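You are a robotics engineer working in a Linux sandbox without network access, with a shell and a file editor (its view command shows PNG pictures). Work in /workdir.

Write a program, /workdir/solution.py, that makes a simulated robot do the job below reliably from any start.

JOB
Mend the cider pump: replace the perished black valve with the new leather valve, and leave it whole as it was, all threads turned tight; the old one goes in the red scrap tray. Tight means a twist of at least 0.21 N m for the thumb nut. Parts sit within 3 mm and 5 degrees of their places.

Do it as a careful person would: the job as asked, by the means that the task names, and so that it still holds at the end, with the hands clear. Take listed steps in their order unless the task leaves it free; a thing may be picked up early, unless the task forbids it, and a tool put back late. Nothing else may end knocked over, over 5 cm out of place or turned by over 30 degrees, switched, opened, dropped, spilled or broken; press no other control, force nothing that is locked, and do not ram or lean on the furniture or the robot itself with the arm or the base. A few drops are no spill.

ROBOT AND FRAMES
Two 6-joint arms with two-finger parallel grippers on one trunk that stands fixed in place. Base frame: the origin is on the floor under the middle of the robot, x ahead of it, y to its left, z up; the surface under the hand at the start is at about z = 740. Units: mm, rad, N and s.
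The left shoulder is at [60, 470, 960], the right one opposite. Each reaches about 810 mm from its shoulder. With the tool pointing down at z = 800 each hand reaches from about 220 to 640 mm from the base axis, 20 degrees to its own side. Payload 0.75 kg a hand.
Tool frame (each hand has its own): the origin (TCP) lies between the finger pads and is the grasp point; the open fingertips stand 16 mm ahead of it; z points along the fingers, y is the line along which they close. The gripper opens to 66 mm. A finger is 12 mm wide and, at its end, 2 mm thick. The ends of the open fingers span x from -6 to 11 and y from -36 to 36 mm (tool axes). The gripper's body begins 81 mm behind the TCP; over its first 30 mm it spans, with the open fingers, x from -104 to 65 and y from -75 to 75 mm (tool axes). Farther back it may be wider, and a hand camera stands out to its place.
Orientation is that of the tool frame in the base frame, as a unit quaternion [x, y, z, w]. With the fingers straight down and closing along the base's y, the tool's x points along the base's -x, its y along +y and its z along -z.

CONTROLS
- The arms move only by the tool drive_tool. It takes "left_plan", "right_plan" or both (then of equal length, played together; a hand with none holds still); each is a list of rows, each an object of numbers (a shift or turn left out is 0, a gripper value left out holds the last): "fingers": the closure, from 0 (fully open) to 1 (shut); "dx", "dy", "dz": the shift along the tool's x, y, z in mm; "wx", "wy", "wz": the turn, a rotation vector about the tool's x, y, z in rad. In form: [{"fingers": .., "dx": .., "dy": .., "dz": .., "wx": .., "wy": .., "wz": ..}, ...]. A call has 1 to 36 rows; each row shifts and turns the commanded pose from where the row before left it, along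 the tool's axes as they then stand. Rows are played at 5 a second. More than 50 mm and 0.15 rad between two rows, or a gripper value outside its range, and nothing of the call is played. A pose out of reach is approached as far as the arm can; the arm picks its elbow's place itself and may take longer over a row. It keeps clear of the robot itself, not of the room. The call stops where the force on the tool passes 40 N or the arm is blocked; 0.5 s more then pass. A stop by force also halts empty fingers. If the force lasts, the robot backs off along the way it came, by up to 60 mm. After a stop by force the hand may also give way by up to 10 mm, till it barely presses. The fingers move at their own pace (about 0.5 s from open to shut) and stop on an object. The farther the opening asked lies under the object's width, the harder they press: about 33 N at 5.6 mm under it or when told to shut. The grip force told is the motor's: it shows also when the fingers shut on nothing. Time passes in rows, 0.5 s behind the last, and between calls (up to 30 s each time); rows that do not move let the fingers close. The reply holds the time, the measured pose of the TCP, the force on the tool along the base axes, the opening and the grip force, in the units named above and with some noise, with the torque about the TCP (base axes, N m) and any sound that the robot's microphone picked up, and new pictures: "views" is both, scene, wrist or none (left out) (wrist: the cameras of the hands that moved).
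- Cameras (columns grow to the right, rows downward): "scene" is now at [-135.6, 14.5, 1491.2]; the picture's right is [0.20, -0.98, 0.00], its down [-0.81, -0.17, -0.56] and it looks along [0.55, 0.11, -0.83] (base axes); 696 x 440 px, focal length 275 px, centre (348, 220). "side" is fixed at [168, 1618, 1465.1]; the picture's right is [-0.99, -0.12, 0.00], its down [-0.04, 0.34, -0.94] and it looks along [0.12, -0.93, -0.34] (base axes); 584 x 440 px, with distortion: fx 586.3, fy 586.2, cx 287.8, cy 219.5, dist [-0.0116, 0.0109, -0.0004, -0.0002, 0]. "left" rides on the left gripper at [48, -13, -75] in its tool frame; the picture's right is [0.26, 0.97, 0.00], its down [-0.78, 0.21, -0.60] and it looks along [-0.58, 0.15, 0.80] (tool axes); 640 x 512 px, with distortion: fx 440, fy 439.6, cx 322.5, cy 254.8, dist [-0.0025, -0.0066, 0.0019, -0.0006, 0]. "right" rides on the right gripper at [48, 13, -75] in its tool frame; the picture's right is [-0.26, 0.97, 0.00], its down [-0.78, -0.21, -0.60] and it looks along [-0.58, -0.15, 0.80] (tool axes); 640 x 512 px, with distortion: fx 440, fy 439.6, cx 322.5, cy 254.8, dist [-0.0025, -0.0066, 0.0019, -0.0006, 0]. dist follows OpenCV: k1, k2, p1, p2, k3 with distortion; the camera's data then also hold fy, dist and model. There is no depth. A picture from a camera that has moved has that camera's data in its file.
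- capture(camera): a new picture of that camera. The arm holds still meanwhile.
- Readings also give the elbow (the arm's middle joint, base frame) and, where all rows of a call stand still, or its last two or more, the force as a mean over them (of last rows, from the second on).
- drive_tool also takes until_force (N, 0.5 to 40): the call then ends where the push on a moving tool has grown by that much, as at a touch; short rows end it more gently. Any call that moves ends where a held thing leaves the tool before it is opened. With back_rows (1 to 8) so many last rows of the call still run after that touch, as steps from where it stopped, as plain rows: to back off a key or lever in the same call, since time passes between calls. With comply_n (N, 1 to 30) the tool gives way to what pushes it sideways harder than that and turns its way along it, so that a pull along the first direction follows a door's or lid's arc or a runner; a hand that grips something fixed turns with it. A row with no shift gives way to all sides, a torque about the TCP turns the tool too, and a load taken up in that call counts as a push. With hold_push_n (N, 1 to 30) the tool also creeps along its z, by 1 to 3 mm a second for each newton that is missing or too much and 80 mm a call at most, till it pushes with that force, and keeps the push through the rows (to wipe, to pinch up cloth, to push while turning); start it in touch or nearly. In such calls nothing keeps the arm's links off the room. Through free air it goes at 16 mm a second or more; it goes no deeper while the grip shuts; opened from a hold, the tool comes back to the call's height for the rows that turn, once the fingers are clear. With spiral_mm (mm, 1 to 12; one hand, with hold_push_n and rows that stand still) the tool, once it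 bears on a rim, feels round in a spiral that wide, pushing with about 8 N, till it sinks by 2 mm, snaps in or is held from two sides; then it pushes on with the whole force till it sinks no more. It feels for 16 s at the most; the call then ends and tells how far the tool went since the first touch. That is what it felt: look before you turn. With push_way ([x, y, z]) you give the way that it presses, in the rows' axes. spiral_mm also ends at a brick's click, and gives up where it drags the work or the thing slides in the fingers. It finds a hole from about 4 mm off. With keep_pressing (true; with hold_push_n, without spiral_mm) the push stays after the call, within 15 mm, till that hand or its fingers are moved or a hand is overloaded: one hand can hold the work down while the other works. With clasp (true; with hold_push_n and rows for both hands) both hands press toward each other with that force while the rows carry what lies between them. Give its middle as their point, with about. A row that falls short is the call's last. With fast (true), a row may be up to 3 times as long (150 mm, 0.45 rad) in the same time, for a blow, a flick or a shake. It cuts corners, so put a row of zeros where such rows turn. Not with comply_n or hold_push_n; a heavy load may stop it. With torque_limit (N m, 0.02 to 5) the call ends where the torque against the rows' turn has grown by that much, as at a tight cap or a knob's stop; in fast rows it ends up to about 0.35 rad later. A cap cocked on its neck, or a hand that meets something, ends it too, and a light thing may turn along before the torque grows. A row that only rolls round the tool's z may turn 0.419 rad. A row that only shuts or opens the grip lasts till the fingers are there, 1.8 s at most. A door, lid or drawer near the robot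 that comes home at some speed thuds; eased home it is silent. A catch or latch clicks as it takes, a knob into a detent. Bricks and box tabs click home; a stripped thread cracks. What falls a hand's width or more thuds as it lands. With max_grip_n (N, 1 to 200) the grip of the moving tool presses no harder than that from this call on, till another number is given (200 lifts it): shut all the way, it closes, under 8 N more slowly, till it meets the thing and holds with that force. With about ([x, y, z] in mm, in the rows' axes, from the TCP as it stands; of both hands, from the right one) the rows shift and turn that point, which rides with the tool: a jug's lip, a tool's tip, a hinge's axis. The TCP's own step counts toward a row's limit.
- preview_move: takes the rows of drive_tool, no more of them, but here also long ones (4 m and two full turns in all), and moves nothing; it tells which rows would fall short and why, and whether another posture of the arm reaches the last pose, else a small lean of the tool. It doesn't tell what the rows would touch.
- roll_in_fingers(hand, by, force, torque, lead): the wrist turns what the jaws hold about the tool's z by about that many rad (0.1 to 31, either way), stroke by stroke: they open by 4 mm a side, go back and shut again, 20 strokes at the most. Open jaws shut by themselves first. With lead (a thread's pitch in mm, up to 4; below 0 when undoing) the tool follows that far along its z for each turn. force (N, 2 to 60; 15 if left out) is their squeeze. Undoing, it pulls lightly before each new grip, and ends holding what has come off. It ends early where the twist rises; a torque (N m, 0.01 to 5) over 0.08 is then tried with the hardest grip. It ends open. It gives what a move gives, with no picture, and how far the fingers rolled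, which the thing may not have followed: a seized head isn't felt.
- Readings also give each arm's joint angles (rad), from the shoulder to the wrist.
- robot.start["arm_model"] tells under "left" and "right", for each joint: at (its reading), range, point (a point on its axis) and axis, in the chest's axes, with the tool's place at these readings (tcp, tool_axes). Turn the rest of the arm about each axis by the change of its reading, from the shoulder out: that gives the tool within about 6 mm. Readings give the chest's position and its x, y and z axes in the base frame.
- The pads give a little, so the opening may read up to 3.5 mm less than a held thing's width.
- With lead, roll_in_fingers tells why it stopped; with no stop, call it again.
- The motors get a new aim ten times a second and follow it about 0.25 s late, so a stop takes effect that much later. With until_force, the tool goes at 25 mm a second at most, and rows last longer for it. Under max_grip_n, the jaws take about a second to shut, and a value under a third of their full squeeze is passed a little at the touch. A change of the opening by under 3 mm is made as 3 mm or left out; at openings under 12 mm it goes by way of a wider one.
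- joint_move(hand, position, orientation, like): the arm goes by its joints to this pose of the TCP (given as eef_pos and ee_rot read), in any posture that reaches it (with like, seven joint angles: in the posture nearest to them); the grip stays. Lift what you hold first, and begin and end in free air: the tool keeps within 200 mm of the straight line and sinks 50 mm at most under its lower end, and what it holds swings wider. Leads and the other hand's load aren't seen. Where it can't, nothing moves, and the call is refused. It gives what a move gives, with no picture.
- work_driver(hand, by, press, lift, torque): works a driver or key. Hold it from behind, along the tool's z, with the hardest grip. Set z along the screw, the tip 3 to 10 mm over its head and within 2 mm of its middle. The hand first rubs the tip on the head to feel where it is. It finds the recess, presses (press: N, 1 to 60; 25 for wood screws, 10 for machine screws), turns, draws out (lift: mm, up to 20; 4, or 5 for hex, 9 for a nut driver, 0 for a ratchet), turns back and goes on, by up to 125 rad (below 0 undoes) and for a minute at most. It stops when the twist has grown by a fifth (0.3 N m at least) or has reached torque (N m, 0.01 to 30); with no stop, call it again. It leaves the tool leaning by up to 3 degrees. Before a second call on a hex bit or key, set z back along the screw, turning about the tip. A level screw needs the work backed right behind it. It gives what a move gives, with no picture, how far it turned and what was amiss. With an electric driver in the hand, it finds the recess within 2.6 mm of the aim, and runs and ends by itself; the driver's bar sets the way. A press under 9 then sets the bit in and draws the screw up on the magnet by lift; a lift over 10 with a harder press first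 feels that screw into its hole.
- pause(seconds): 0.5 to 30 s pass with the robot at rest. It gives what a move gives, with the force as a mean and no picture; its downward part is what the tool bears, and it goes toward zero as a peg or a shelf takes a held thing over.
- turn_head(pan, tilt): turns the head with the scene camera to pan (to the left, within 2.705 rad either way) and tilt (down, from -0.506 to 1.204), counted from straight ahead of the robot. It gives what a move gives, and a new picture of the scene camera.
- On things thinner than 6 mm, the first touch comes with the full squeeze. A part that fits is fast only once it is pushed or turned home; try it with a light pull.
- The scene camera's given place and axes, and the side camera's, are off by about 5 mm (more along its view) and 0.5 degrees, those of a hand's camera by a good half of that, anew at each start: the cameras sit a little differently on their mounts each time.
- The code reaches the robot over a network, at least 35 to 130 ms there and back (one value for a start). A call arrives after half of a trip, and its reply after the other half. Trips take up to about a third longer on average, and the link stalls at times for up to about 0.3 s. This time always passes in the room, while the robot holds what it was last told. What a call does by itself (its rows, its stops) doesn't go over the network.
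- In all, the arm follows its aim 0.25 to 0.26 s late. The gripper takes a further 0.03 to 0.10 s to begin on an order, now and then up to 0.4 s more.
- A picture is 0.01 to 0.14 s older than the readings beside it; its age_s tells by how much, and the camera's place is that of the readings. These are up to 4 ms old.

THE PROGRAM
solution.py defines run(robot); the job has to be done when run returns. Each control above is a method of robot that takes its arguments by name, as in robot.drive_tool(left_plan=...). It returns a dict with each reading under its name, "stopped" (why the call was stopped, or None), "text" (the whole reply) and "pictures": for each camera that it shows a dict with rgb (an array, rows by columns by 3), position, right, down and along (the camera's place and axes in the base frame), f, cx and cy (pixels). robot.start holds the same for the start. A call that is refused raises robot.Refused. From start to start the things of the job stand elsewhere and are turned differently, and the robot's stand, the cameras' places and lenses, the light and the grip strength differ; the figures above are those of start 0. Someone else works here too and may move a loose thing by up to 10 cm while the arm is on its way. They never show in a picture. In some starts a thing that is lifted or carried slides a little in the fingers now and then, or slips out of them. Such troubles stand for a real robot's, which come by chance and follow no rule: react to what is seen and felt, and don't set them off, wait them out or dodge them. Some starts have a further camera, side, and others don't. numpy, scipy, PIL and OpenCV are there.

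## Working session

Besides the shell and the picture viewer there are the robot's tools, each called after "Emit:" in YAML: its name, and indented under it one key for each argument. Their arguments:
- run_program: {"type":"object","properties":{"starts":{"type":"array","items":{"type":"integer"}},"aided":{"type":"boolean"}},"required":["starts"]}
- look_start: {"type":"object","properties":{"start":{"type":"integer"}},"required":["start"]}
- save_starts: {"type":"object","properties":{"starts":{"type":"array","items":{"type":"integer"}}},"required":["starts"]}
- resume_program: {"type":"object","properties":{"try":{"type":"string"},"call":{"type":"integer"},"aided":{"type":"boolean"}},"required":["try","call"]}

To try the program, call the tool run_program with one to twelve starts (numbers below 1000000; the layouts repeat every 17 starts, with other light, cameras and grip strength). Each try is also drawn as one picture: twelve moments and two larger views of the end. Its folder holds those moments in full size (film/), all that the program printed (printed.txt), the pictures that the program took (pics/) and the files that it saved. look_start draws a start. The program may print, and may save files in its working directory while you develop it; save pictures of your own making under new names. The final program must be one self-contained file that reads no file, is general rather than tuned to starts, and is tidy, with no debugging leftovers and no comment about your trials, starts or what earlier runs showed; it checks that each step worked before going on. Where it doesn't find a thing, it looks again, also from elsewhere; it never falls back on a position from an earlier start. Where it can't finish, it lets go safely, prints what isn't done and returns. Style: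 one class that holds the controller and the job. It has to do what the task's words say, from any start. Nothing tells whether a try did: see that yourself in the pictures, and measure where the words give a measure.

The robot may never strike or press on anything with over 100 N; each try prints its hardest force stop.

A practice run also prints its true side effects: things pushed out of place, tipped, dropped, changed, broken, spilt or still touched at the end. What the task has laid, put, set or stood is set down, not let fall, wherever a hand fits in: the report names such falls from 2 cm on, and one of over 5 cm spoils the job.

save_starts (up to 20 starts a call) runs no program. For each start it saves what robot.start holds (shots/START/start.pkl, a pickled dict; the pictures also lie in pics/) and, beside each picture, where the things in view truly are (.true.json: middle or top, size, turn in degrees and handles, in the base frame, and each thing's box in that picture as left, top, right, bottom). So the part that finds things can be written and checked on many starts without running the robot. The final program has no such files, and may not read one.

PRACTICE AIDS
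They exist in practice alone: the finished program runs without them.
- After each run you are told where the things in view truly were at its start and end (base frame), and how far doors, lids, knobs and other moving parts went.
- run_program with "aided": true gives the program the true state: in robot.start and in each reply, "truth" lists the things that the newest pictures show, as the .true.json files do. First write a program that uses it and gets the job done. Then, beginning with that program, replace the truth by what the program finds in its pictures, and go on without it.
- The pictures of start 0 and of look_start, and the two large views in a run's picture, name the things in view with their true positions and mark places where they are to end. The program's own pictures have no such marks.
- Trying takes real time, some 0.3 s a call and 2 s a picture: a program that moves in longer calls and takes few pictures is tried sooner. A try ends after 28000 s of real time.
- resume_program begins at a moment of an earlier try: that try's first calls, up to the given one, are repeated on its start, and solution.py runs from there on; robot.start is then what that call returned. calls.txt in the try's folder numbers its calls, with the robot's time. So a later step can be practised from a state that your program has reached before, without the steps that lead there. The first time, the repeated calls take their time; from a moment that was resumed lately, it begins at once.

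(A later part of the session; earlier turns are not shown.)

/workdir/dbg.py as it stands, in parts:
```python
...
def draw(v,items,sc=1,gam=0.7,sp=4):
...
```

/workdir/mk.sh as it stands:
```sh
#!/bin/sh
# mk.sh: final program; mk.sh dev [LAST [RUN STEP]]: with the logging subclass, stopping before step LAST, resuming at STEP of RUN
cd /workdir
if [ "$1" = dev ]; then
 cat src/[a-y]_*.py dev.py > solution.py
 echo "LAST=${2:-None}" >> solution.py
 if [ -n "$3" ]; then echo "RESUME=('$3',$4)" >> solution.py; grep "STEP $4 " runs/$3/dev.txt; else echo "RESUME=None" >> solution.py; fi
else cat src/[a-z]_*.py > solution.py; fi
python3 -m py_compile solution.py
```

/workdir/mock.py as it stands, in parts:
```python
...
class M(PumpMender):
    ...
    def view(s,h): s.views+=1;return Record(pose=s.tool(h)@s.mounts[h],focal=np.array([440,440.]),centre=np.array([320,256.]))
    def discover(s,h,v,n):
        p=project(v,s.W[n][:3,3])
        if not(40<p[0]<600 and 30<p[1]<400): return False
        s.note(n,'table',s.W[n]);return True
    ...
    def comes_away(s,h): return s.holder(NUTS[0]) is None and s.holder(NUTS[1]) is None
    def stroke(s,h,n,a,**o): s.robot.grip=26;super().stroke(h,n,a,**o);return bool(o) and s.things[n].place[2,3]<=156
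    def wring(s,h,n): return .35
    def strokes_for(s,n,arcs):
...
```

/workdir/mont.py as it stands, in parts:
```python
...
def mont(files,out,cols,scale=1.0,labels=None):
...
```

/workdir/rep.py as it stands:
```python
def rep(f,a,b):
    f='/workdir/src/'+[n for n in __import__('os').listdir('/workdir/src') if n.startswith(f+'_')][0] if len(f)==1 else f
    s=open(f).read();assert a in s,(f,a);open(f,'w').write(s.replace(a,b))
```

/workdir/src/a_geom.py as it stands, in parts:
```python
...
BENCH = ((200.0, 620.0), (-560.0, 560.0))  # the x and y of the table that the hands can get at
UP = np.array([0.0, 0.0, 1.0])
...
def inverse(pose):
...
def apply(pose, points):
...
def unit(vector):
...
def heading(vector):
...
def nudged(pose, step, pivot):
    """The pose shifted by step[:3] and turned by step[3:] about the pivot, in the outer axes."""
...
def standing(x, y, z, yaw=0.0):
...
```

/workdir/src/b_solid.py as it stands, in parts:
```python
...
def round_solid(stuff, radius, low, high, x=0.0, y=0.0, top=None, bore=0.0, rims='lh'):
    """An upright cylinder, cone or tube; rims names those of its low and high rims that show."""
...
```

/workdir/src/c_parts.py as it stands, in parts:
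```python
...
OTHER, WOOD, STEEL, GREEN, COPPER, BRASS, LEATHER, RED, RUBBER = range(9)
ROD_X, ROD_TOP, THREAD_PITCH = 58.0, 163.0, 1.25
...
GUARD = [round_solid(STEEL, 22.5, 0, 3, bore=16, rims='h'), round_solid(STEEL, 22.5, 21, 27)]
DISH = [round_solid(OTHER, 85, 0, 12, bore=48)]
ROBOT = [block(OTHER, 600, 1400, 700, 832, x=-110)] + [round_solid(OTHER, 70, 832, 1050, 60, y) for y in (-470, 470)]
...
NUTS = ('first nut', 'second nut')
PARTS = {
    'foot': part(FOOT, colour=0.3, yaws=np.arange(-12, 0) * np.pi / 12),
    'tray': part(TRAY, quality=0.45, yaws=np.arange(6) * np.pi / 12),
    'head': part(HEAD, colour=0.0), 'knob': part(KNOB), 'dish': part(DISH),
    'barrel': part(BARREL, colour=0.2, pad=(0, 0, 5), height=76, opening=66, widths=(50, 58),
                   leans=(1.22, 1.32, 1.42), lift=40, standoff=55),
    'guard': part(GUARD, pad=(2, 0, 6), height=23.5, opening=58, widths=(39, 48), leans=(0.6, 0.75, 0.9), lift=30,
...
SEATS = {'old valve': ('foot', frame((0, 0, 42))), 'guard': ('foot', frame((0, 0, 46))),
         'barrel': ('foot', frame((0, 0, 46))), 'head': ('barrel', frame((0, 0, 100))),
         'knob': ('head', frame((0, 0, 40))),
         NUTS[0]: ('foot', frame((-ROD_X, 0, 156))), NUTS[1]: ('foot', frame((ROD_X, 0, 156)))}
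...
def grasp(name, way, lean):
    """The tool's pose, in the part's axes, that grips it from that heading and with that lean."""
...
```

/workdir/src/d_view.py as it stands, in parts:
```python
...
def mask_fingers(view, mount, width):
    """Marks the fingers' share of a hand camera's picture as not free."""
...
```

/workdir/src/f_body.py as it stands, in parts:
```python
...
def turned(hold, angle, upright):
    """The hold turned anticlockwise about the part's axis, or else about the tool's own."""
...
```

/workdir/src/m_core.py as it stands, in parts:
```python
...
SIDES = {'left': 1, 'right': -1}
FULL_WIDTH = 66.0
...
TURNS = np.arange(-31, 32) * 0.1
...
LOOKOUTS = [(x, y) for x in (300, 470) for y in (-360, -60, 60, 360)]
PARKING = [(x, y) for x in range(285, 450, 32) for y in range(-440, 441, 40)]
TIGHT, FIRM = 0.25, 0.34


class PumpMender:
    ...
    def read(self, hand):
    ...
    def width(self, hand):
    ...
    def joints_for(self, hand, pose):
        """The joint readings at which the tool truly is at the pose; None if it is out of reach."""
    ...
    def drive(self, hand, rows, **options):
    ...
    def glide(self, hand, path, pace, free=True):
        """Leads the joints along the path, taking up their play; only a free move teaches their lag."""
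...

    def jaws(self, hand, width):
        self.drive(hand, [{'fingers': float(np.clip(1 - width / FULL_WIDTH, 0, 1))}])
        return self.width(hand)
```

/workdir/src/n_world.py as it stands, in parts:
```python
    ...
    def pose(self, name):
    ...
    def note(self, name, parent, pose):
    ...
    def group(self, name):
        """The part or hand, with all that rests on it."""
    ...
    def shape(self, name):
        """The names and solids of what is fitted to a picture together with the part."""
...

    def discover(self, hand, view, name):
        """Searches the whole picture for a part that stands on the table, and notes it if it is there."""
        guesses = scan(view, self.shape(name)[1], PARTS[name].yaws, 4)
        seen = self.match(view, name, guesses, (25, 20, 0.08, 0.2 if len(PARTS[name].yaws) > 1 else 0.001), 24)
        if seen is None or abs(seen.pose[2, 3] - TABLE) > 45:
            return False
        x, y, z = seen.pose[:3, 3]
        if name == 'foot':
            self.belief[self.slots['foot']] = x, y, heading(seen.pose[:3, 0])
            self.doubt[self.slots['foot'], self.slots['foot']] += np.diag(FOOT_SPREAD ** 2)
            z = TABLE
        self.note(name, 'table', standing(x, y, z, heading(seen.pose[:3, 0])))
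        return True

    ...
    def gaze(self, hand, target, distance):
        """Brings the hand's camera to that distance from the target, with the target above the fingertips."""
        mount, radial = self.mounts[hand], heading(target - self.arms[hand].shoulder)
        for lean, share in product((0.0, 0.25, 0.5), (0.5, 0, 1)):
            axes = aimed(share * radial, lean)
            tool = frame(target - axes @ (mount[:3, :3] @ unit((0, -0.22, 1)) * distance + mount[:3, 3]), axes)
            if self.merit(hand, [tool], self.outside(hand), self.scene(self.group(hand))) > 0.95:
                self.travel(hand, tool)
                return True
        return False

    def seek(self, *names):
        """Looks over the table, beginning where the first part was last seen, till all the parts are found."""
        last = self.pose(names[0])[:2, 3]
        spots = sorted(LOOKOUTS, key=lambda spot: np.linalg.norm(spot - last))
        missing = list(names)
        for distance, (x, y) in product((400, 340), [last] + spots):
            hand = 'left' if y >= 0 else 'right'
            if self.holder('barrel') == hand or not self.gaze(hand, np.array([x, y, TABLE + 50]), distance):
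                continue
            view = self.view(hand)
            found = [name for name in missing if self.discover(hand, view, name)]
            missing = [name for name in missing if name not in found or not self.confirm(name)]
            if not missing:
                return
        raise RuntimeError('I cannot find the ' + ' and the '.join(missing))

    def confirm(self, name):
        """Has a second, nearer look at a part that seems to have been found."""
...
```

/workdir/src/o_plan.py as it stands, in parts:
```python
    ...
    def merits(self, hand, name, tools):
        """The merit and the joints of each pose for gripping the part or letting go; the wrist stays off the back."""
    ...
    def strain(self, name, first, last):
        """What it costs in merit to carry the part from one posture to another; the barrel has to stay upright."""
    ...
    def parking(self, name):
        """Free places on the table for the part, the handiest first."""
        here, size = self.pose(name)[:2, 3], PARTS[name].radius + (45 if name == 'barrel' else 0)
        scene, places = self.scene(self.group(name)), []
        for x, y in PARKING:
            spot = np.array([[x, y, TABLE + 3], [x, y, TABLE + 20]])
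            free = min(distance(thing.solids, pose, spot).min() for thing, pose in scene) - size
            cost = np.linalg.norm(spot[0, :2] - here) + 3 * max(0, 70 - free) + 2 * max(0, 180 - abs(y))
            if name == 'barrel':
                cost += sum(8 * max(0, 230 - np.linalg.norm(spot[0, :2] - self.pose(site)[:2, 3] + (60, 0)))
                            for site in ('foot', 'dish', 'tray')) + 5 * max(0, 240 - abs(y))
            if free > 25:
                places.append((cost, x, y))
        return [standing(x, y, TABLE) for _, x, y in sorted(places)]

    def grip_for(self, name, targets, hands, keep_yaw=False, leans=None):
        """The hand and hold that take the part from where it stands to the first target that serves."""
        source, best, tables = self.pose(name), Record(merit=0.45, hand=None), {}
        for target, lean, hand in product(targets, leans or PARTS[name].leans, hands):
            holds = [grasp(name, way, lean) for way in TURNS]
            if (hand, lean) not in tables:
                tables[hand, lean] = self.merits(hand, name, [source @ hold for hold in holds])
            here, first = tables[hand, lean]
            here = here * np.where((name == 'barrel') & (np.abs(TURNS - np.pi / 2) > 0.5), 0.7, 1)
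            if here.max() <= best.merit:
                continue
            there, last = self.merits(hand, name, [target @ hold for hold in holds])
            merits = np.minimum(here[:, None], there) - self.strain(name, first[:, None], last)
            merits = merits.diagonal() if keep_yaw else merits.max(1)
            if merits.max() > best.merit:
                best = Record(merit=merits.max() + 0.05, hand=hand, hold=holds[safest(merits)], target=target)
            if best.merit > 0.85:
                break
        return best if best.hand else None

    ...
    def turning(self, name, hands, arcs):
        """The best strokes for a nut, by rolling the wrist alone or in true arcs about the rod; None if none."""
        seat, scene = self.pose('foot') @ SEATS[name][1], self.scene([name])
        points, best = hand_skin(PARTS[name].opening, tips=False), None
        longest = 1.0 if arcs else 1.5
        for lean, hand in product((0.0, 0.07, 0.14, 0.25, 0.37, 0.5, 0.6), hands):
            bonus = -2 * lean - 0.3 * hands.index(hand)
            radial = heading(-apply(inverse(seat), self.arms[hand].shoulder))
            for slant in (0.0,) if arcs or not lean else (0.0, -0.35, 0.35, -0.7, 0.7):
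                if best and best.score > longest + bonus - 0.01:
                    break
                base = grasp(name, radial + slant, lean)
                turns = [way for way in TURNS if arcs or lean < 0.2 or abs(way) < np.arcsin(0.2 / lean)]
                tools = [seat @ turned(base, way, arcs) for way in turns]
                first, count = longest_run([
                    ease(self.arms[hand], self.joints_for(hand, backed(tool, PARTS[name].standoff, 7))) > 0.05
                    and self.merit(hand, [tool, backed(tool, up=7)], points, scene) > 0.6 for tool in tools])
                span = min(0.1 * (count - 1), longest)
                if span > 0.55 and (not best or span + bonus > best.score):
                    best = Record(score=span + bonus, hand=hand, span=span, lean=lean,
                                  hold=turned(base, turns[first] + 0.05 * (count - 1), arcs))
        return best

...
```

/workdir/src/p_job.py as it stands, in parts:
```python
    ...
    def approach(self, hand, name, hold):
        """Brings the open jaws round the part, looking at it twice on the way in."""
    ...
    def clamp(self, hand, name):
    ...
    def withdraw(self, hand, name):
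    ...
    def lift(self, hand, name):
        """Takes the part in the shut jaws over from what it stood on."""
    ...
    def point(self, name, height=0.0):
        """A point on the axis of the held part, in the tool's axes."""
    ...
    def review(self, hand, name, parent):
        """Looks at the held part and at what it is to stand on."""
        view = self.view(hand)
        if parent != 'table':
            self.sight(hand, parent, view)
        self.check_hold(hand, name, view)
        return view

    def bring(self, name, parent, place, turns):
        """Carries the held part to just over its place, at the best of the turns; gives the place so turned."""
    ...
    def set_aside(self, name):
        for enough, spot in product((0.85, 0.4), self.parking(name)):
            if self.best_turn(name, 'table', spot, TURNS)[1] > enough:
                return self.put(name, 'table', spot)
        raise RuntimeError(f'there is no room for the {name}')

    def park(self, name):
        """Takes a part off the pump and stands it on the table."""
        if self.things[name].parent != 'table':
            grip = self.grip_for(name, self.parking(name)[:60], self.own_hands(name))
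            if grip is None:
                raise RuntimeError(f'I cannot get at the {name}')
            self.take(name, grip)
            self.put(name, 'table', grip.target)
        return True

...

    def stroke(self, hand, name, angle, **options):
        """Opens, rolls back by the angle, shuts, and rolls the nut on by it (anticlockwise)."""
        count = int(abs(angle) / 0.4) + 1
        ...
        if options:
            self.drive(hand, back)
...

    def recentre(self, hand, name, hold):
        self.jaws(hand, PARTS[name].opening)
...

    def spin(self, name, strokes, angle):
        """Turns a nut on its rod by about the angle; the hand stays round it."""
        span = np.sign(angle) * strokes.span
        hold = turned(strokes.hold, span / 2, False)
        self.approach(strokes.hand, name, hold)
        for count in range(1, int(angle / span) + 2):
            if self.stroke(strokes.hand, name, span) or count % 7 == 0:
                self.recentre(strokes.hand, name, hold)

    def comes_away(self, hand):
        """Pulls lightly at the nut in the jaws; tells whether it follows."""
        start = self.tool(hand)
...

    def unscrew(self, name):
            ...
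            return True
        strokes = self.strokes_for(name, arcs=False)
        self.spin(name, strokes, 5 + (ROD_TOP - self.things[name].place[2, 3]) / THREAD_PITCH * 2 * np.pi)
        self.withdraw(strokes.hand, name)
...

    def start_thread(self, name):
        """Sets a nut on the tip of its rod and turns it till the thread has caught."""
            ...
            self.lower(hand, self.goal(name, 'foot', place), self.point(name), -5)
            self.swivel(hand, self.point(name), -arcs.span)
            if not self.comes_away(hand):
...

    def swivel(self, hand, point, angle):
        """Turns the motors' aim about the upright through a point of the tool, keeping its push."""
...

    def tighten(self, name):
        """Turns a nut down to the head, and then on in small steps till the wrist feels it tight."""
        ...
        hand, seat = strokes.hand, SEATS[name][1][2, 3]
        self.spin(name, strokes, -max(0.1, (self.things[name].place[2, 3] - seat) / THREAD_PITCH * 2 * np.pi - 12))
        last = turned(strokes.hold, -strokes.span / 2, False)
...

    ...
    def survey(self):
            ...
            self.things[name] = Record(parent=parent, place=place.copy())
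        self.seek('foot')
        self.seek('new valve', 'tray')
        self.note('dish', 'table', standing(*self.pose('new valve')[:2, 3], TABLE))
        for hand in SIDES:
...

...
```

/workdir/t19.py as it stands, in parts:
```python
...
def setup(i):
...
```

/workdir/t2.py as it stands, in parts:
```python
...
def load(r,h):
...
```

```bash
cd /workdir && cat > t20.py <<'E'
from t19 import *
for i in range(17):
    m=setup(i)
    for n in NUTS: del m.things[n]
    print(i,m.W['foot'][:2,3].round(),round(np.degrees(heading(m.W['foot'][:3,0]))))
    for hand in SIDES:
      for lean in (1.1,1.22,1.42):
        ways=np.pi/2+np.arange(-5,6)*.1
        me,q=m.merits(hand,'barrel',[m.pose('barrel')@grasp('barrel',w,lean) for w in ways])
        if me.max()>0.3 or (i in(0,16) and hand=='left'):
            k=me.argmax();print('   ',hand,lean,me.round(1),q[k])
E
OMP_NUM_THREADS=1 python3 t20.py
```

```text
0 [391.  52.] -109
    left 1.1 [ 0.1 -0.2  0.6  1.   1.   1.   1.   1.   0.6 -0.2 -0.7] [ 1.08  0.48  2.03 -2.21  0.62  2.58]
    left 1.22 [-0.   0.1  0.7  1.   1.   1.   1.   1.   0.9  0.1 -0.7] [ 1.09  0.53  2.06 -2.35  0.78  2.73]
    left 1.42 [-0.1  0.1  0.3  0.6  0.8  1.   1.   1.   1.   0.5 -0.3] [ 1.19  0.68  1.96 -2.15  1.11  2.72]
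    right 1.1 [-3.3 -3.3 -3.3 -3.3 -3.3 -0.2  0.3  0.7  0.6 -0.2 -0.7] [ 1.3   1.02  0.92 -1.17  1.29  1.85]
    right 1.22 [-3.3 -3.3 -3.3 -3.3 -3.3 -0.4  0.2  0.5  0.8  0.1 -0.7] [ 1.31  0.98  1.09 -1.35  1.21  1.99]
    right 1.42 [-3.3 -3.3 -3.3 -3.3 -3.3 -3.3 -0.1  0.3  0.5  0.5 -0.3] [ 1.33  1.06  1.08 -1.55  1.32  2.12]
1 [463.  55.] -62
    left 1.1 [-0.7 -0.2  0.6  1.   1.   0.8  0.5  0.2 -3.3 -3.3 -3.3] [ 1.12  0.85  1.28 -1.23  1.2   2.02]
    left 1.22 [-0.7  0.1  0.9  1.   0.9  0.7  0.4 -0.  -3.3 -3.3 -3.3] [ 1.14  0.89  1.28 -1.35  1.26  2.11]
    left 1.42 [-0.3  0.5  1.   0.8  0.6  0.4  0.  -0.5 -3.3 -3.3 -3.3] [ 1.15  0.92  1.39 -1.62  1.3   2.3 ]
    right 1.1 [-0.7 -0.2  0.6  1.   1.   1.   0.7  0.4  0.2  0.   0.1] [ 1.12  0.87  1.24 -1.45  0.73  1.87]
    right 1.22 [-0.7  0.1  0.9  1.   1.   1.   1.   0.9  0.7 -0.  -0.7] [ 1.14  0.89  1.28 -1.67  0.79  2.08]
    right 1.42 [-0.3  0.5  0.7  0.9  1.   1.   1.   0.8  0.3 -0.2  0.1] [ 1.12  0.92  1.38 -2.09  0.87  2.43]
2 [397.  36.] -105
    left 1.1 [-0.7 -0.2  0.6  1.   1.   1.   1.   1.   0.6 -0.2 -0.7] [ 1.11  0.53  1.93 -2.02  0.65  2.45]
    left 1.22 [-0.7  0.1  0.9  1.   1.   1.   1.   1.   0.9  0.1 -0.7] [ 1.13  0.58  1.96 -2.18  0.79  2.62]
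    left 1.42 [ 0.1  0.4  0.6  0.9  1.   1.   1.   1.   1.   0.5 -0.3] [ 1.18  0.7   1.91 -2.18  1.08  2.7 ]
    right 1.1 [-3.3 -3.3 -3.3 -3.3  0.1  0.5  0.8  1.   0.6 -0.2 -0.7] [ 1.28  0.92  1.14 -1.23  1.17  1.93]
    right 1.22 [-3.3 -3.3 -3.3 -3.3 -0.1  0.4  0.7  0.9  0.9  0.1 -0.7] [ 1.29  0.89  1.27 -1.44  1.12  2.08]
    right 1.42 [-3.3 -3.3 -3.3 -3.3 -0.4  0.1  0.4  0.6  0.8  0.5 -0.3] [ 1.31  0.97  1.27 -1.64  1.24  2.23]
3 [403. -72.] -61
    right 1.1 [-0.7 -0.2  0.6  1.   1.   1.   1.   0.5  0.  -0.  -0.7] [ 1.11  0.51  1.97 -1.89  0.74  2.43]
    right 1.22 [-0.7  0.1  0.9  1.   1.   1.   0.6  0.3 -0.1 -0.1 -0.7] [ 1.13  0.56  2.   -2.03  0.88  2.59]
    right 1.42 [-0.3  0.5  1.   1.   0.8  0.5  0.3  0.  -0.2 -0.2  0. ] [ 1.18  0.69  1.94 -2.03  1.16  2.68]
4 [394.  75.] -79
    left 1.1 [-0.7 -0.2  0.6  1.   1.   1.   1.   1.   0.6 -0.2 -0.7] [ 1.2   0.6   1.8  -1.49  0.98  2.28]
    left 1.22 [-0.7  0.1  0.9  1.   1.   1.   1.   1.   0.9  0.1 -0.7] [ 1.22  0.64  1.81 -1.61  1.08  2.4 ]
    left 1.42 [-0.3  0.5  1.   1.   1.   1.   1.   1.   0.8  0.5 -0.3] [ 1.23  0.71  1.89 -1.88  1.21  2.62]
    right 1.1 [-3.3 -0.2  0.3  0.6  0.9  1.   1.   1.   0.6 -0.2 -0.7] [ 1.28  0.9   1.18 -1.33  0.95  1.88]
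    right 1.22 [-3.3 -0.4  0.2  0.5  0.8  1.   1.   1.   0.9  0.1 -0.7] [ 1.27  0.87  1.32 -1.6   0.9   2.09]
    right 1.42 [-3.3 -3.3 -0.   0.3  0.5  0.7  0.9  1.   1.   0.5 -0.3] [ 1.27  0.9   1.43 -1.98  0.97  2.4 ]
5 [375.  69.] -59
    left 1.1 [-0.7 -0.2  0.6  1.   1.   1.   1.   0.8  0.5 -8.3 -0.1] [ 1.27  0.75  1.49 -1.17  1.32  2.19]
    left 1.22 [-0.7  0.1  0.9  1.   1.   1.   0.9  0.6 -0.5  0.  -3.3] [ 1.29  0.8   1.48 -1.26  1.39  2.26]
    left 1.42 [-0.3  0.5  1.   1.   0.9  0.7  0.5 -0.3 -0.  -0.5 -3.3] [ 1.31  0.84  1.57 -1.48  1.45  2.4 ]
    right 1.1 [-0.7 -0.2  0.6  1.   1.   1.   1.   0.8  0.6 -0.2 -0.3] [ 1.28  0.79  1.4  -1.48  0.81  2.  ]
    right 1.22 [-0.7  0.1  0.9  1.   1.   1.   1.   1.   0.9  0.1 -0.3] [ 1.3   0.82  1.43 -1.67  0.88  2.17]
    right 1.42 [-0.3  0.5  0.9  1.   1.   1.   1.   0.9  0.5  0.1 -0.3] [ 1.31  0.9   1.44 -1.9   1.04  2.38]
6 [405.  74.] -64
    left 1.1 [-0.7 -0.2  0.6  1.   1.   1.   1.   0.9  0.6 -0.1  0.1] [ 1.21  0.72  1.55 -1.26  1.2   2.18]
    left 1.22 [-0.7  0.1  0.9  1.   1.   1.   1.   0.8  0.5 -8.3 -0.2] [ 1.23  0.76  1.55 -1.36  1.27  2.26]
    left 1.42 [-0.3  0.5  1.   1.   1.   0.9  0.7  0.4  0.2 -0.2 -3.3] [ 1.24  0.81  1.63 -1.61  1.34  2.44]
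    right 1.1 [-0.7 -0.2  0.6  1.   1.   1.   1.   0.9  0.6 -0.2  0.2] [ 1.24  0.87  1.24 -1.38  0.86  1.89]
    right 1.22 [-0.7  0.1  0.9  1.   1.   1.   1.   1.   0.9  0.1  0.1] [ 1.26  0.9   1.27 -1.57  0.92  2.06]
    right 1.42 [ 0.2  0.4  0.7  0.8  1.   1.   1.   1.   0.8  0.4 -0.1] [ 1.23  0.89  1.46 -2.08  0.92  2.46]
7 [376.  72.] -129
    left 1.1 [-0.7 -0.2  0.1 -0.2  0.3  0.8  1.   1.   0.6 -0.2 -0.7] [ 1.07  0.43  2.15 -2.36  0.63  2.7 ]
    left 1.22 [-0.7  0.1 -0.  -0.2  0.1  0.4  0.8  1.   0.9  0.1 -0.7] [ 1.13  0.5   2.14 -2.28  0.85  2.74]
    left 1.42 [-0.3  0.1 -0.1 -0.3 -0.1  0.1  0.4  0.6  0.8  0.5 -0.3] [ 1.19  0.63  2.09 -2.23  1.14  2.81]
8 [413.  61.] -77
    left 1.1 [-0.7 -0.2  0.6  1.   1.   1.   1.   1.   0.6 -0.2 -0.7] [ 1.18  0.66  1.67 -1.44  1.    2.2 ]
    left 1.22 [-0.7  0.1  0.9  1.   1.   1.   1.   1.   0.9  0.1  0.1] [ 1.2   0.7   1.69 -1.56  1.09  2.32]
    left 1.42 [-0.3  0.5  1.   1.   1.   1.   1.   0.8  0.6  0.2 -0. ] [ 1.21  0.75  1.77 -1.85  1.2   2.54]
    right 1.1 [-3.3 -0.2  0.6  0.8  1.   1.   1.   1.   0.6 -0.2 -0.7] [ 1.24  0.91  1.16 -1.31  0.98  1.88]
    right 1.22 [-3.3  0.1  0.5  0.7  1.   1.   1.   1.   0.9  0.1 -0.7] [ 1.24  0.88  1.3  -1.57  0.93  2.08]
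    right 1.42 [-3.3 -0.1  0.2  0.5  0.7  0.9  1.   1.   1.   0.5 -0.3] [ 1.24  0.91  1.41 -1.94  0.99  2.38]
9 [377. 117.] -83
    left 1.1 [-0.7 -0.2  0.6  1.   1.   1.   1.   1.   0.6 -0.2 -0.7] [ 1.19  0.48  2.04 -1.64  0.93  2.43]
    left 1.22 [-0.7  0.1  0.9  1.   1.   1.   1.   1.   0.9  0.1 -0.7] [ 1.22  0.53  2.06 -1.75  1.05  2.56]
    left 1.42 [-0.3  0.5  0.9  1.   1.   1.   1.   1.   1.   0.5 -0.3] [ 1.24  0.64  2.05 -1.88  1.26  2.71]
    right 1.1 [-3.3 -3.3 -3.3 -3.3 -0.   0.4  0.7  0.9  0.6 -0.2 -0.7] [ 1.31  0.95  1.07 -1.32  0.87  1.78]
    right 1.22 [-3.3 -3.3 -3.3 -3.3 -0.1  0.3  0.6  0.8  0.9  0.1 -0.7] [ 1.3   0.92  1.22 -1.62  0.81  2.03]
    right 1.42 [-3.3 -3.3 -3.3 -3.3 -0.3  0.1  0.4  0.6  0.8  0.5 -0.3] [ 1.31  0.99  1.24 -1.89  0.95  2.28]
10 [357. -36.] -87
    left 1.1 [-0.7 -0.2  0.6  1.   1.   1.   0.9  0.7  0.4 -0.1 -3.3] [ 1.33  0.77  1.44 -1.37  1.    2.05]
    left 1.22 [-0.7  0.1  0.9  1.   1.   1.   0.8  0.5  0.2 -0.4 -3.3] [ 1.35  0.81  1.45 -1.51  1.07  2.18]
    left 1.42 [-0.3  0.5  0.3  0.3  0.4  0.4  0.3  0.2 -0.1 -3.3 -3.3] [ 1.33  0.81  1.64 -1.95  1.09  2.5 ]
    right 1.1 [-0.7 -0.2  0.6  1.   1.   1.   1.   1.   0.6 -0.2 -0.7] [ 1.32  0.72  1.53 -1.25  1.21  2.17]
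    right 1.22 [-0.7  0.1  0.9  1.   1.   1.   1.   1.   0.9  0.1 -0.7] [ 1.34  0.77  1.53 -1.35  1.28  2.26]
    right 1.42 [-0.3  0.5  0.3  0.3  0.4  0.4  0.3  0.3  0.6  0.5 -0.3] [ 1.28  0.68  1.96 -2.08  1.14  2.7 ]
11 [388.  95.] -73
    left 1.1 [-0.7 -0.2  0.6  1.   1.   1.   1.   1.   0.6 -0.2 -0.7] [ 1.21  0.59  1.81 -1.41  1.06  2.29]
    left 1.22 [-0.7  0.1  0.9  1.   1.   1.   1.   1.   0.9  0.1 -0.7] [ 1.24  0.64  1.82 -1.52  1.15  2.4 ]
    left 1.42 [-0.3  0.5  1.   1.   1.   1.   1.   1.   0.8  0.5 -0.3] [ 1.25  0.71  1.89 -1.77  1.27  2.6 ]
    right 1.1 [-3.3 -0.2  0.4  0.7  0.9  1.   1.   1.   0.6 -0.2 -0.7] [ 1.28  0.9   1.18 -1.36  0.86  1.85]
    right 1.22 [-3.3 -0.3  0.3  0.6  0.8  1.   1.   1.   0.9  0.1 -0.7] [ 1.27  0.88  1.31 -1.66  0.81  2.1 ]
    right 1.42 [-3.3 -0.6  0.   0.3  0.6  0.8  0.9  1.   1.   0.5 -0.3] [ 1.26  0.91  1.42 -2.08  0.9   2.44]
12 [378.  32.] -63
    left 1.1 [-0.7 -0.2  0.6  1.   1.   1.   0.7  0.3  0.1 -3.3 -3.3] [ 1.29  0.81  1.35 -1.18  1.3   2.11]
    left 1.22 [-0.7  0.1  0.9  1.   1.   0.8  0.6 -0.6 -0.2 -3.3 -3.3] [ 1.31  0.86  1.35 -1.28  1.37  2.18]
    left 1.42 [-0.3  0.5  1.   0.9  0.7  0.5 -0.1 -0.1 -3.3 -3.3 -3.3] [ 1.32  0.89  1.44 -1.51  1.41  2.33]
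    right 1.1 [-0.7 -0.2  0.6  1.   1.   1.   1.   1.   0.6 -0.2  0. ] [ 1.27  0.72  1.53 -1.51  0.85  2.09]
    right 1.22 [-0.7  0.1  0.9  1.   1.   1.   1.   1.   0.9  0.1 -0.1] [ 1.28  0.76  1.56 -1.68  0.93  2.25]
    right 1.42 [-0.3  0.5  1.   1.   1.   1.   1.   0.8  0.5  0.2 -0.2] [ 1.32  0.88  1.47 -1.76  1.17  2.36]
13 [419. -34.] -44
    right 1.1 [-0.7 -0.2  0.6  1.   0.9  0.3 -0.1  0.5  0.6 -0.2 -0.7] [ 1.01  0.53  1.93 -2.35  0.52  2.62]
    right 1.22 [-0.7  0.1  0.9  0.9  0.5  0.1 -0.2  0.3  0.7  0.1 -0.7] [ 1.02  0.58  1.96 -2.5   0.69  2.77]
    right 1.42 [-0.3  0.5  0.8  0.5  0.2 -0.1 -0.2  0.   0.3  0.5 -0.3] [ 1.08  0.69  1.94 -2.45  1.    2.82]
14 [407.  73.] -70
    left 1.1 [-0.7 -0.2  0.6  1.   1.   1.   1.   1.   0.6 -0.2 -0.2] [ 1.2   0.67  1.63 -1.34  1.1   2.2 ]
    left 1.22 [-0.7  0.1  0.9  1.   1.   1.   1.   1.   0.8  0.1 -8.3] [ 1.22  0.72  1.64 -1.46  1.18  2.3 ]
    left 1.42 [-0.3  0.5  1.   1.   1.   1.   0.9  0.7  0.4  0.2 -0.2] [ 1.23  0.77  1.73 -1.72  1.28  2.5 ]
    right 1.1 [ 0.1 -0.2  0.6  1.   1.   1.   1.   1.   0.6 -0.2 -0.7] [ 1.24  0.87  1.23 -1.38  0.86  1.89]
    right 1.22 [-0.   0.1  0.7  0.9  1.   1.   1.   1.   0.9  0.1 -0.7] [ 1.26  0.9   1.26 -1.56  0.92  2.06]
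    right 1.42 [-0.3  0.1  0.4  0.7  0.8  1.   1.   1.   1.   0.5 -0.3] [ 1.22  0.89  1.46 -2.08  0.92  2.46]
15 [422. 108.] -119
    left 1.1 [-0.7 -0.2 -0.2  0.1  0.6  1.   1.   1.   0.6 -0.2 -0.7] [ 0.93  0.43  2.14 -2.44  0.61  2.74]
    left 1.22 [-0.7  0.1 -0.2 -0.   0.3  0.6  1.   1.   0.9  0.1 -0.7] [ 1.04  0.52  2.09 -2.17  0.86  2.68]
    left 1.42 [ 0.1 -0.1 -0.3 -0.1  0.1  0.3  0.5  0.7  1.   0.5 -0.3] [ 1.1   0.65  2.04 -2.14  1.15  2.76]
16 [309.  69.] -130
    left 1.1 [-0.7  0.  -0.2  0.2  0.6  0.9  1.   1.   0.6 -0.2 -0.7] [ 1.25  0.38  2.25 -2.2   0.73  2.68]
    left 1.22 [ 0.2 -0.1 -0.2  0.   0.3  0.6  0.8  1.   0.8  0.1 -0.7] [ 1.32  0.46  2.22 -2.12  0.94  2.73]
    left 1.42 [-0.  -0.2 -0.3 -0.1  0.   0.2 -1.6 -1.8 -1.8 -1.9 -0.3] [ 1.24  0.56  2.32 -2.57  1.2   3.  ]
```

```bash
cd /workdir && cat > t21.py <<'E'
from t19 import *
m=setup(0)
m.note(NUTS[0],'table',standing(288,198,740));m.note(NUTS[1],'table',standing(317,-199,740))
sp=m.parking('barrel');print(len(sp))
h='left';holds=[grasp('barrel',w,1.22) for w in TURNS]
here,first=m.merits(h,'barrel',[m.pose('barrel')@x for x in holds]);k=np.argmin(abs(TURNS-1.57))
for j,t in enumerate(sp):
    if t[1,3]<0: continue
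    there,last=m.merits(h,'barrel',[t@x for x in holds])
    s=there-m.strain('barrel',first[k],last)
    print(j,t[:2,3],there.max().round(2),TURNS[there.argmax()].round(1),last[there.argmax()],s.max().round(2),TURNS[s.argmax()].round(1),last[s.argmax()])
E
OMP_NUM_THREADS=1 python3 t21.py
```

```text
20
```

```bash
cd /workdir && cat > show.py <<'E'
# show.py RUN cols scale [idx...] : logged views with the fitted outlines
from dbg import *
def views(run):
    L=pickle.load(open(glob.glob('/workdir/runs/'+run+'*')[0]+'/log.pkl','rb'));out=[]
    for e in L['log']:
        v=Record(**e);v.rgb=cv2.imdecode(v.jpg,1);v.tone=cv2.GaussianBlur(16*np.sqrt(v.rgb.astype(np.float32)),(0,0),0.7);v.clues=None
        v.free=np.zeros(v.rgb.shape[:2],bool);v.free[5:-5,5:-5]=True;mask_fingers(v,v.mount,v.width);out.append(v)
    return out
def marked(v,sc=1):
    if not v.fits: return draw(v,[],sc)
    v.pose=v.fits[-1][3]
    return draw(v,[(PARTS[n].solids,v.pose@inverse(vp)@p) for n,al,p,vp,*_ in v.fits],sc,sp=7)
if __name__=='__main__':
    V=views(sys.argv[1]);idx=[int(a) for a in sys.argv[4:]] or range(len(V))
    mont([marked(V[i]) for i in idx],'v/m1.png',int(sys.argv[2]),float(sys.argv[3]),[f'{i} {V[i].h} {V[i].tag}' for i in idx])
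E
python3 show.py 029_start9 4 0.5 0 1 2 3 4 5 6 7 9 13 26 27
```

```text
(no output)
```

View /workdir/v/m1.png

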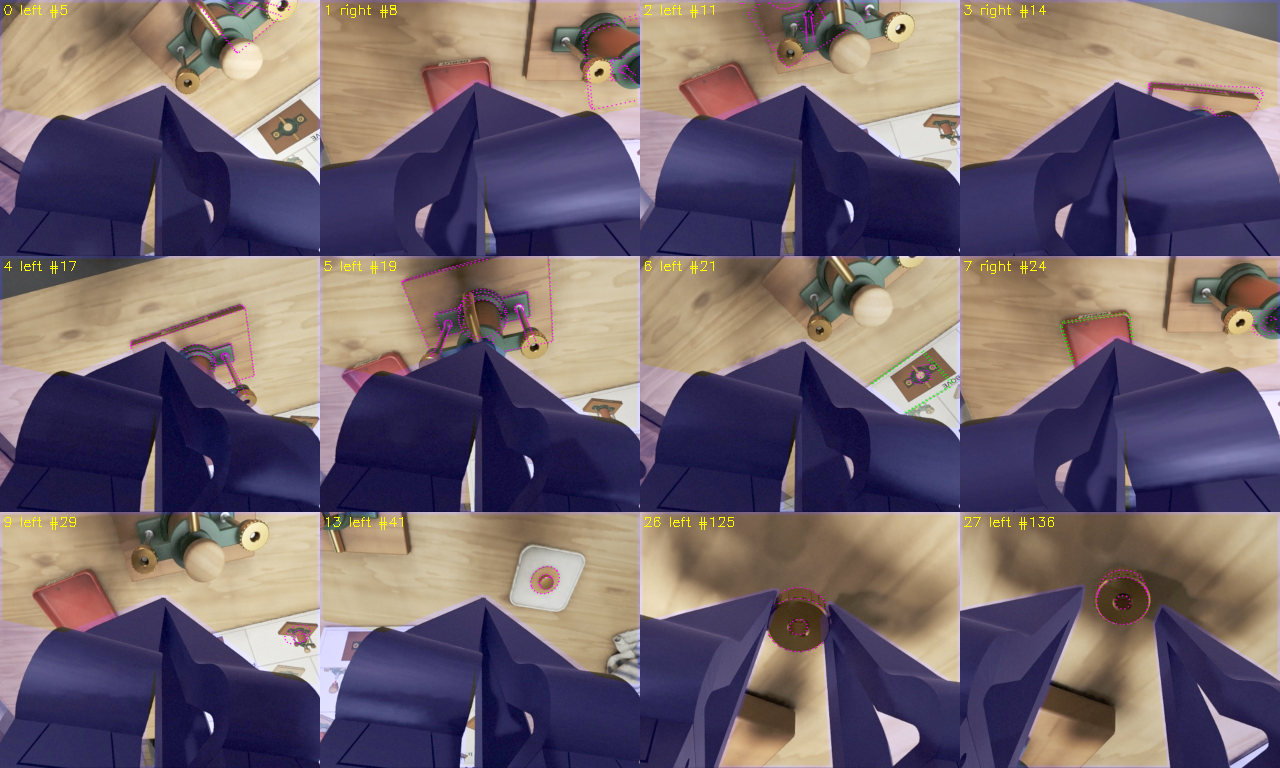

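```bash
cd /workdir && cat > e1.py <<'E'
from rep import rep
# search with open jaws
rep('n',"unit((0, -0.22, 1))","unit((0, -0.08, 1))")
rep('n',"""        mount, radial = self.mounts[hand], heading(target - self.arms[hand].shoulder)
""","""        mount, radial = self.mounts[hand], heading(target - self.arms[hand].shoulder)
        if len(self.group(hand)) == 1 and self.width(hand) < FULL_WIDTH - 3:
            self.jaws(hand, FULL_WIDTH)
""")
rep('n',"product((400, 340), [last] + spots)","product((450, 370), [last] + spots)")
rep('n','"""Brings the hand\'s camera to that distance from the target, with the target above the fingertips."""','"""Brings the hand\'s camera to that distance from the target, looking at it between the jaws."""')
rep('p',"""        for hand in SIDES:
            self.jaws(hand, 0)
        for name in ('foot', 'new valve', 'tray'):
            self.note(name, 'table', standing(np.mean(BENCH[0]), 0, 0))
""","""        for name, y in (('foot', 0), ('new valve', 330), ('tray', -330)):
            self.note(name, 'table', standing(np.mean(BENCH[0]), y, 0))
""")
rep('p',"""        self.seek('foot')
        self.seek('new valve', 'tray')
""","""        for name in ('foot', 'tray', 'new valve'):
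            self.seek(name)
""")
rep('n','''    def seek(self, *names):
        """Looks over the table, beginning where the first part was last seen, till all the parts are found."""
        last = self.pose(names[0])[:2, 3]
        spots = sorted(LOOKOUTS, key=lambda spot: np.linalg.norm(spot - last))
        missing = list(names)
''','''    def seek(self, name):
        """Looks over the table, beginning where the part was last thought to be, till it is found."""
        last = self.pose(name)[:2, 3]
        spots = sorted(LOOKOUTS, key=lambda spot: np.linalg.norm(spot - last))
''')
rep('n','''            view = self.view(hand)
            found = [name for name in missing if self.discover(hand, view, name)]
            missing = [name for name in missing if name not in found or not self.confirm(name)]
            if not missing:
                return
        raise RuntimeError('I cannot find the ' + ' and the '.join(missing))
''','''            if self.discover(self.view(hand), name) and self.confirm(name):
                return
        raise RuntimeError(f'I cannot find the {name}')
''')
rep('n',"def discover(self, hand, view, name)","def discover(self, view, name)")
rep('/workdir/mock.py',"def discover(s,h,v,n)","def discover(s,v,n)")
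# parking and barrel grips
rep('o',"here, size = self.pose(name)[:2, 3], PARTS[name].radius + (45 if name == 'barrel' else 0)","here, size = self.pose(name)[:2, 3], PARTS[name].radius")
rep('o',"""                cost += sum(8 * max(0, 230 - np.linalg.norm(spot[0, :2] - self.pose(site)[:2, 3] + (60, 0)))
                            for site in ('foot', 'dish', 'tray')) + 5 * max(0, 240 - abs(y))
            if free > 25:""","""                cost += sum(8 * max(0, 230 - np.linalg.norm(spot[0, :2] - self.pose(site)[:2, 3] + (60, 0)))
                            for site in ('foot', 'dish', 'tray')) + 5 * max(0, 240 - abs(y))
            elif name in NUTS:
                cost -= 1.5 * x
            if free > 25:""")
rep('o',"here = here * np.where((name == 'barrel') & (np.abs(TURNS - np.pi / 2) > 0.5), 0.7, 1)","here = np.where((name == 'barrel') & (np.abs(TURNS - np.pi / 2) > 0.35), -1, here)")
rep('p',"self.parking(name)[:60]","self.parking(name)")
rep('c',"leans=(1.22, 1.32, 1.42)","leans=(1.22, 1.12, 1.35)")
rep('c',"DISH = [round_solid(OTHER, 85, 0, 12, bore=48)]","DISH = [round_solid(OTHER, 76, 0, 12, bore=48)]")
# nut strokes
rep('o',"longest = 1.0 if arcs else 1.5","longest = 1.0 if arcs else 1.3")
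rep('o',"product((0.0, 0.07, 0.14, 0.25, 0.37, 0.5, 0.6), hands)","product((0.0, 0.04, 0.08, 0.13, 0.19, 0.26, 0.33, 0.4, 0.5, 0.6), hands)")
rep('o',"bonus = -2 * lean - 0.3 * hands.index(hand)","bonus = -8 * lean - 0.15 * hands.index(hand)")
rep('m','''    def jaws(self, hand, width):
        self.drive(hand, [{'fingers': float(np.clip(1 - width / FULL_WIDTH, 0, 1))}])''','''    def swivel(self, hand, point, angle, rise):
        """Turns the tool about the upright through a point of it, aiming so much higher as to pull or press."""
        tool = self.tool(hand)
        path = [self.joints_for(hand, nudged(tool, np.r_[UP * rise * min(1, 4 * share), UP * angle * share],
                                             apply(tool, point))) for share in np.arange(1, 9) / 8]
        self.glide(hand, [joints for joints in path if joints is not None], 14, free=False)

    def jaws(self, hand, width):
        self.drive(hand, [{'fingers': float(np.clip(1 - width / FULL_WIDTH, 0, 1))}], max_grip_n=FULL_GRIP)''')
rep('m',"TIGHT, FIRM = 0.25, 0.34","TIGHT, FIRM = 0.25, 0.34\nFULL_GRIP, LIGHT_GRIP = 200, 13")
s=open('src/p_job.py').read()
a=s.index("    def stroke(");b=s.index("    def recentre(")
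s=s[:a]+'''    def stroke(self, hand, name, angle, grip=FULL_GRIP, **options):
        """Opens, rolls back by the angle, shuts, and rolls the nut on by it (anticlockwise)."""
        count = int(abs(angle) / 0.4) + 1
        opening = {'fingers': 1 - (PARTS[name].opening - 2) / FULL_WIDTH}
        self.drive(hand, [opening] + [{'wz': angle / count}] * count + [{}, {'fingers': 1.0}], max_grip_n=grip)
        stopped = self.drive(hand, [{'wz': -angle / count}] * count, **options)
        if self.width(hand) < PARTS[name].widths[0]:
            self.withdraw(hand, name)
            raise LookupError('foot')
        self.wind(name, angle)
        return stopped

    def wind(self, name, angle):
        place = self.things[name].place
        place[2, 3] = np.clip(place[2, 3] + angle * THREAD_PITCH / (2 * np.pi), SEATS[name][1][2, 3], ROD_TOP)

    def turns_to(self, name, height):
        """The angle by which a nut has to be turned to stand at that height on its rod."""
        return (height - self.things[name].place[2, 3]) / THREAD_PITCH * 2 * np.pi

'''+s[b:]
a=s.index("    def spin(");b=s.index("    def comes_away(")
s=s[:a]+'''    def spin(self, name, strokes, angle):
        """Turns a nut on its rod by about the angle; a leaning hand grips it lightly, so as not to drag the pump."""
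        span, upright = np.sign(angle) * strokes.span, strokes.lean < 0.1
        hold = turned(strokes.hold, span / 2, False)
        self.approach(strokes.hand, name, hold)
        for count in range(1, int(angle / span) + 2):
            grip = FULL_GRIP if upright or (count == 1 and angle > 0) else LIGHT_GRIP
            if self.stroke(strokes.hand, name, span, grip) or count % (7 if upright else 3) == 0:
                self.recentre(strokes.hand, name, hold)

'''+s[b:]
a=s.index("        strokes = self.strokes_for(name, arcs=False)\n        self.spin(name, strokes, 5 +");b=s.index("    def start_thread(")
s=s[:a]+'''        if self.turns_to(name, ROD_TOP) > 8:
            strokes = self.strokes_for(name, arcs=False)
            self.spin(name, strokes, self.turns_to(name, ROD_TOP) - 6.5)
            self.withdraw(strokes.hand, name)
        arcs = self.strokes_for(name, arcs=True)
        hand, first = arcs.hand, turned(arcs.hold, -arcs.span / 2, True)
        self.approach(hand, name, first)
        for _ in range(int(16 / arcs.span)):
            self.clamp(hand, name)
            nut = inverse(self.tool(hand)) @ self.pose(name)
            self.swivel(hand, nut[:3, 3], arcs.span, 0)
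            if self.comes_away(hand):
                self.note(name, 'foot', self.tool(hand) @ nut)
                self.lift(hand, name)
                self.set_aside(name)
                return True
            self.wind(name, arcs.span)
            self.recentre(hand, name, first)
        self.wind(name, -12)
        self.withdraw(hand, name)
        return False

'''+s[b:]
a=s.index("    def swivel(");b=s.index("    def tighten(")
s=s[:a]+s[b:]
s=s.replace("self.swivel(hand, self.point(name), -arcs.span)","self.swivel(hand, self.point(name), -arcs.span, -5)")
s=s.replace("self.spin(name, strokes, -max(0.1, (self.things[name].place[2, 3] - seat) / THREAD_PITCH * 2 * np.pi - 12))","self.spin(name, strokes, min(-0.1, self.turns_to(name, seat) + 8))")
open('src/p_job.py','w').write(s)
rep('/workdir/mock.py',"def stroke(s,h,n,a,**o): s.robot.grip=26;super().stroke(h,n,a,**o)","def stroke(s,h,n,a,*g,**o): s.robot.grip=26;super().stroke(h,n,a,*g,**o)")
E
python3 e1.py && (OMP_NUM_THREADS=1 python3 mock.py 0 3 16 1 > /tmp/m1.txt & OMP_NUM_THREADS=1 python3 mock.py 7 13 15 8 > /tmp/m2.txt; wait; cat /tmp/m1.txt /tmp/m2.txt)
```

```text
0 [391.  52.] -109 OK sim 854 cpu 38 views 84 roll 1.2/0.00 arcl 1.0/0.00 >(445,240) rolr 1.3/0.00 arcr 1.0/0.00 >(445,-320) bar:l1.2 m0.9 >(285,280) gua:l0.8 m1.0 >(285,160) old:r0.8 m0.9 new:l0.6 m1.0 gua:l0.8 m1.0 bar:l1.2 m0.9
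3 [403. -72.] -61 OK sim 862 cpu 46 views 89 rolr 1.2/0.00 arcr 1.0/0.00 >(285,-200) rolr 1.2/0.00 arcr 1.0/0.00 >(445,-440) bar:r1.2 m0.9 >(349,-440) gua:r0.9 m1.0 >(317,-320) old:r0.6 m1.0 new:l0.6 m1.0 >(285,80) new:r0.6 m1.0 gua:r0.9 m1.0 bar:r1.2 m0.9
16 [309.  69.] -130 OK sim 872 cpu 38 views 84 roll 1.2/0.00 arcl 1.0/0.00 >(445,200) rolr 1.2/0.00 arcr 1.0/0.00 >(349,-200) bar:l1.2 m0.9 >(381,240) gua:r0.9 m1.0 >(285,-280) old:r0.6 m1.0 new:l0.6 m1.0 gua:r0.8 m0.9 bar:l1.2 m0.9
1 [463.  55.] -62 OK sim 918 cpu 33 views 93 roll 1.2/0.00 arcl 1.0/0.00 >(413,200) rolr 1.2/0.33 arcr 0.8/0.40 >(381,-200) bar:r1.2 m1.0 >(381,-440) gua:l0.8 m1.0 >(285,200) old:r0.6 m1.0 new:l0.6 m1.0 gua:l0.8 m0.9 bar:r1.2 m1.0
7 [376.  72.] -129 OK sim 849 cpu 43 views 84 roll 1.3/0.00 arcl 1.0/0.00 >(445,280) rolr 1.3/0.00 arcr 1.0/0.00 >(413,-200) bar:l1.1 m0.9 >(285,280) gua:l0.9 m0.9 >(381,280) old:r0.8 m0.7 new:l0.6 m0.9 gua:l0.9 m0.9 bar:l1.2 m0.8
13 [419. -34.] -44 OK sim 859 cpu 32 views 84 roll 1.2/0.00 arcl 1.0/0.00 >(445,400) rolr 1.2/0.00 arcr 1.0/0.00 >(445,-240) bar:r1.2 m0.9 >(285,-240) gua:r0.9 m0.6 >(381,-200) old:r0.9 m0.9 new:l0.9 m0.9 gua:r0.9 m0.6 bar:r1.2 m0.9
15 [422. 108.] -119 OK sim 896 cpu 52 views 89 roll 1.2/0.00 arcl 1.0/0.00 >(445,280) roll 1.3/0.00 arcl 1.0/0.00 >(317,240) bar:l1.2 m1.0 >(317,320) gua:l0.9 m0.9 >(381,280) old:l0.6 m1.0 >(285,-40) old:r0.6 m1.0 new:l0.6 m1.0 gua:l0.9 m0.9 bar:l1.2 m1.0
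8 [413.  61.] -77 OK sim 886 cpu 36 views 92 roll 1.3/0.00 arcl 1.0/0.00 >(381,240) rolr 1.3/0.13 arcr 0.9/0.19 >(445,-160) bar:r1.2 m1.0 >(285,-240) gua:l0.8 m1.0 >(285,240) old:r0.6 m1.0 new:l0.6 m1.0 gua:l0.8 m0.9 bar:r1.2 m1.0
```

```bash
cd /workdir
sh mk.sh dev
```

```text
(no output)
```

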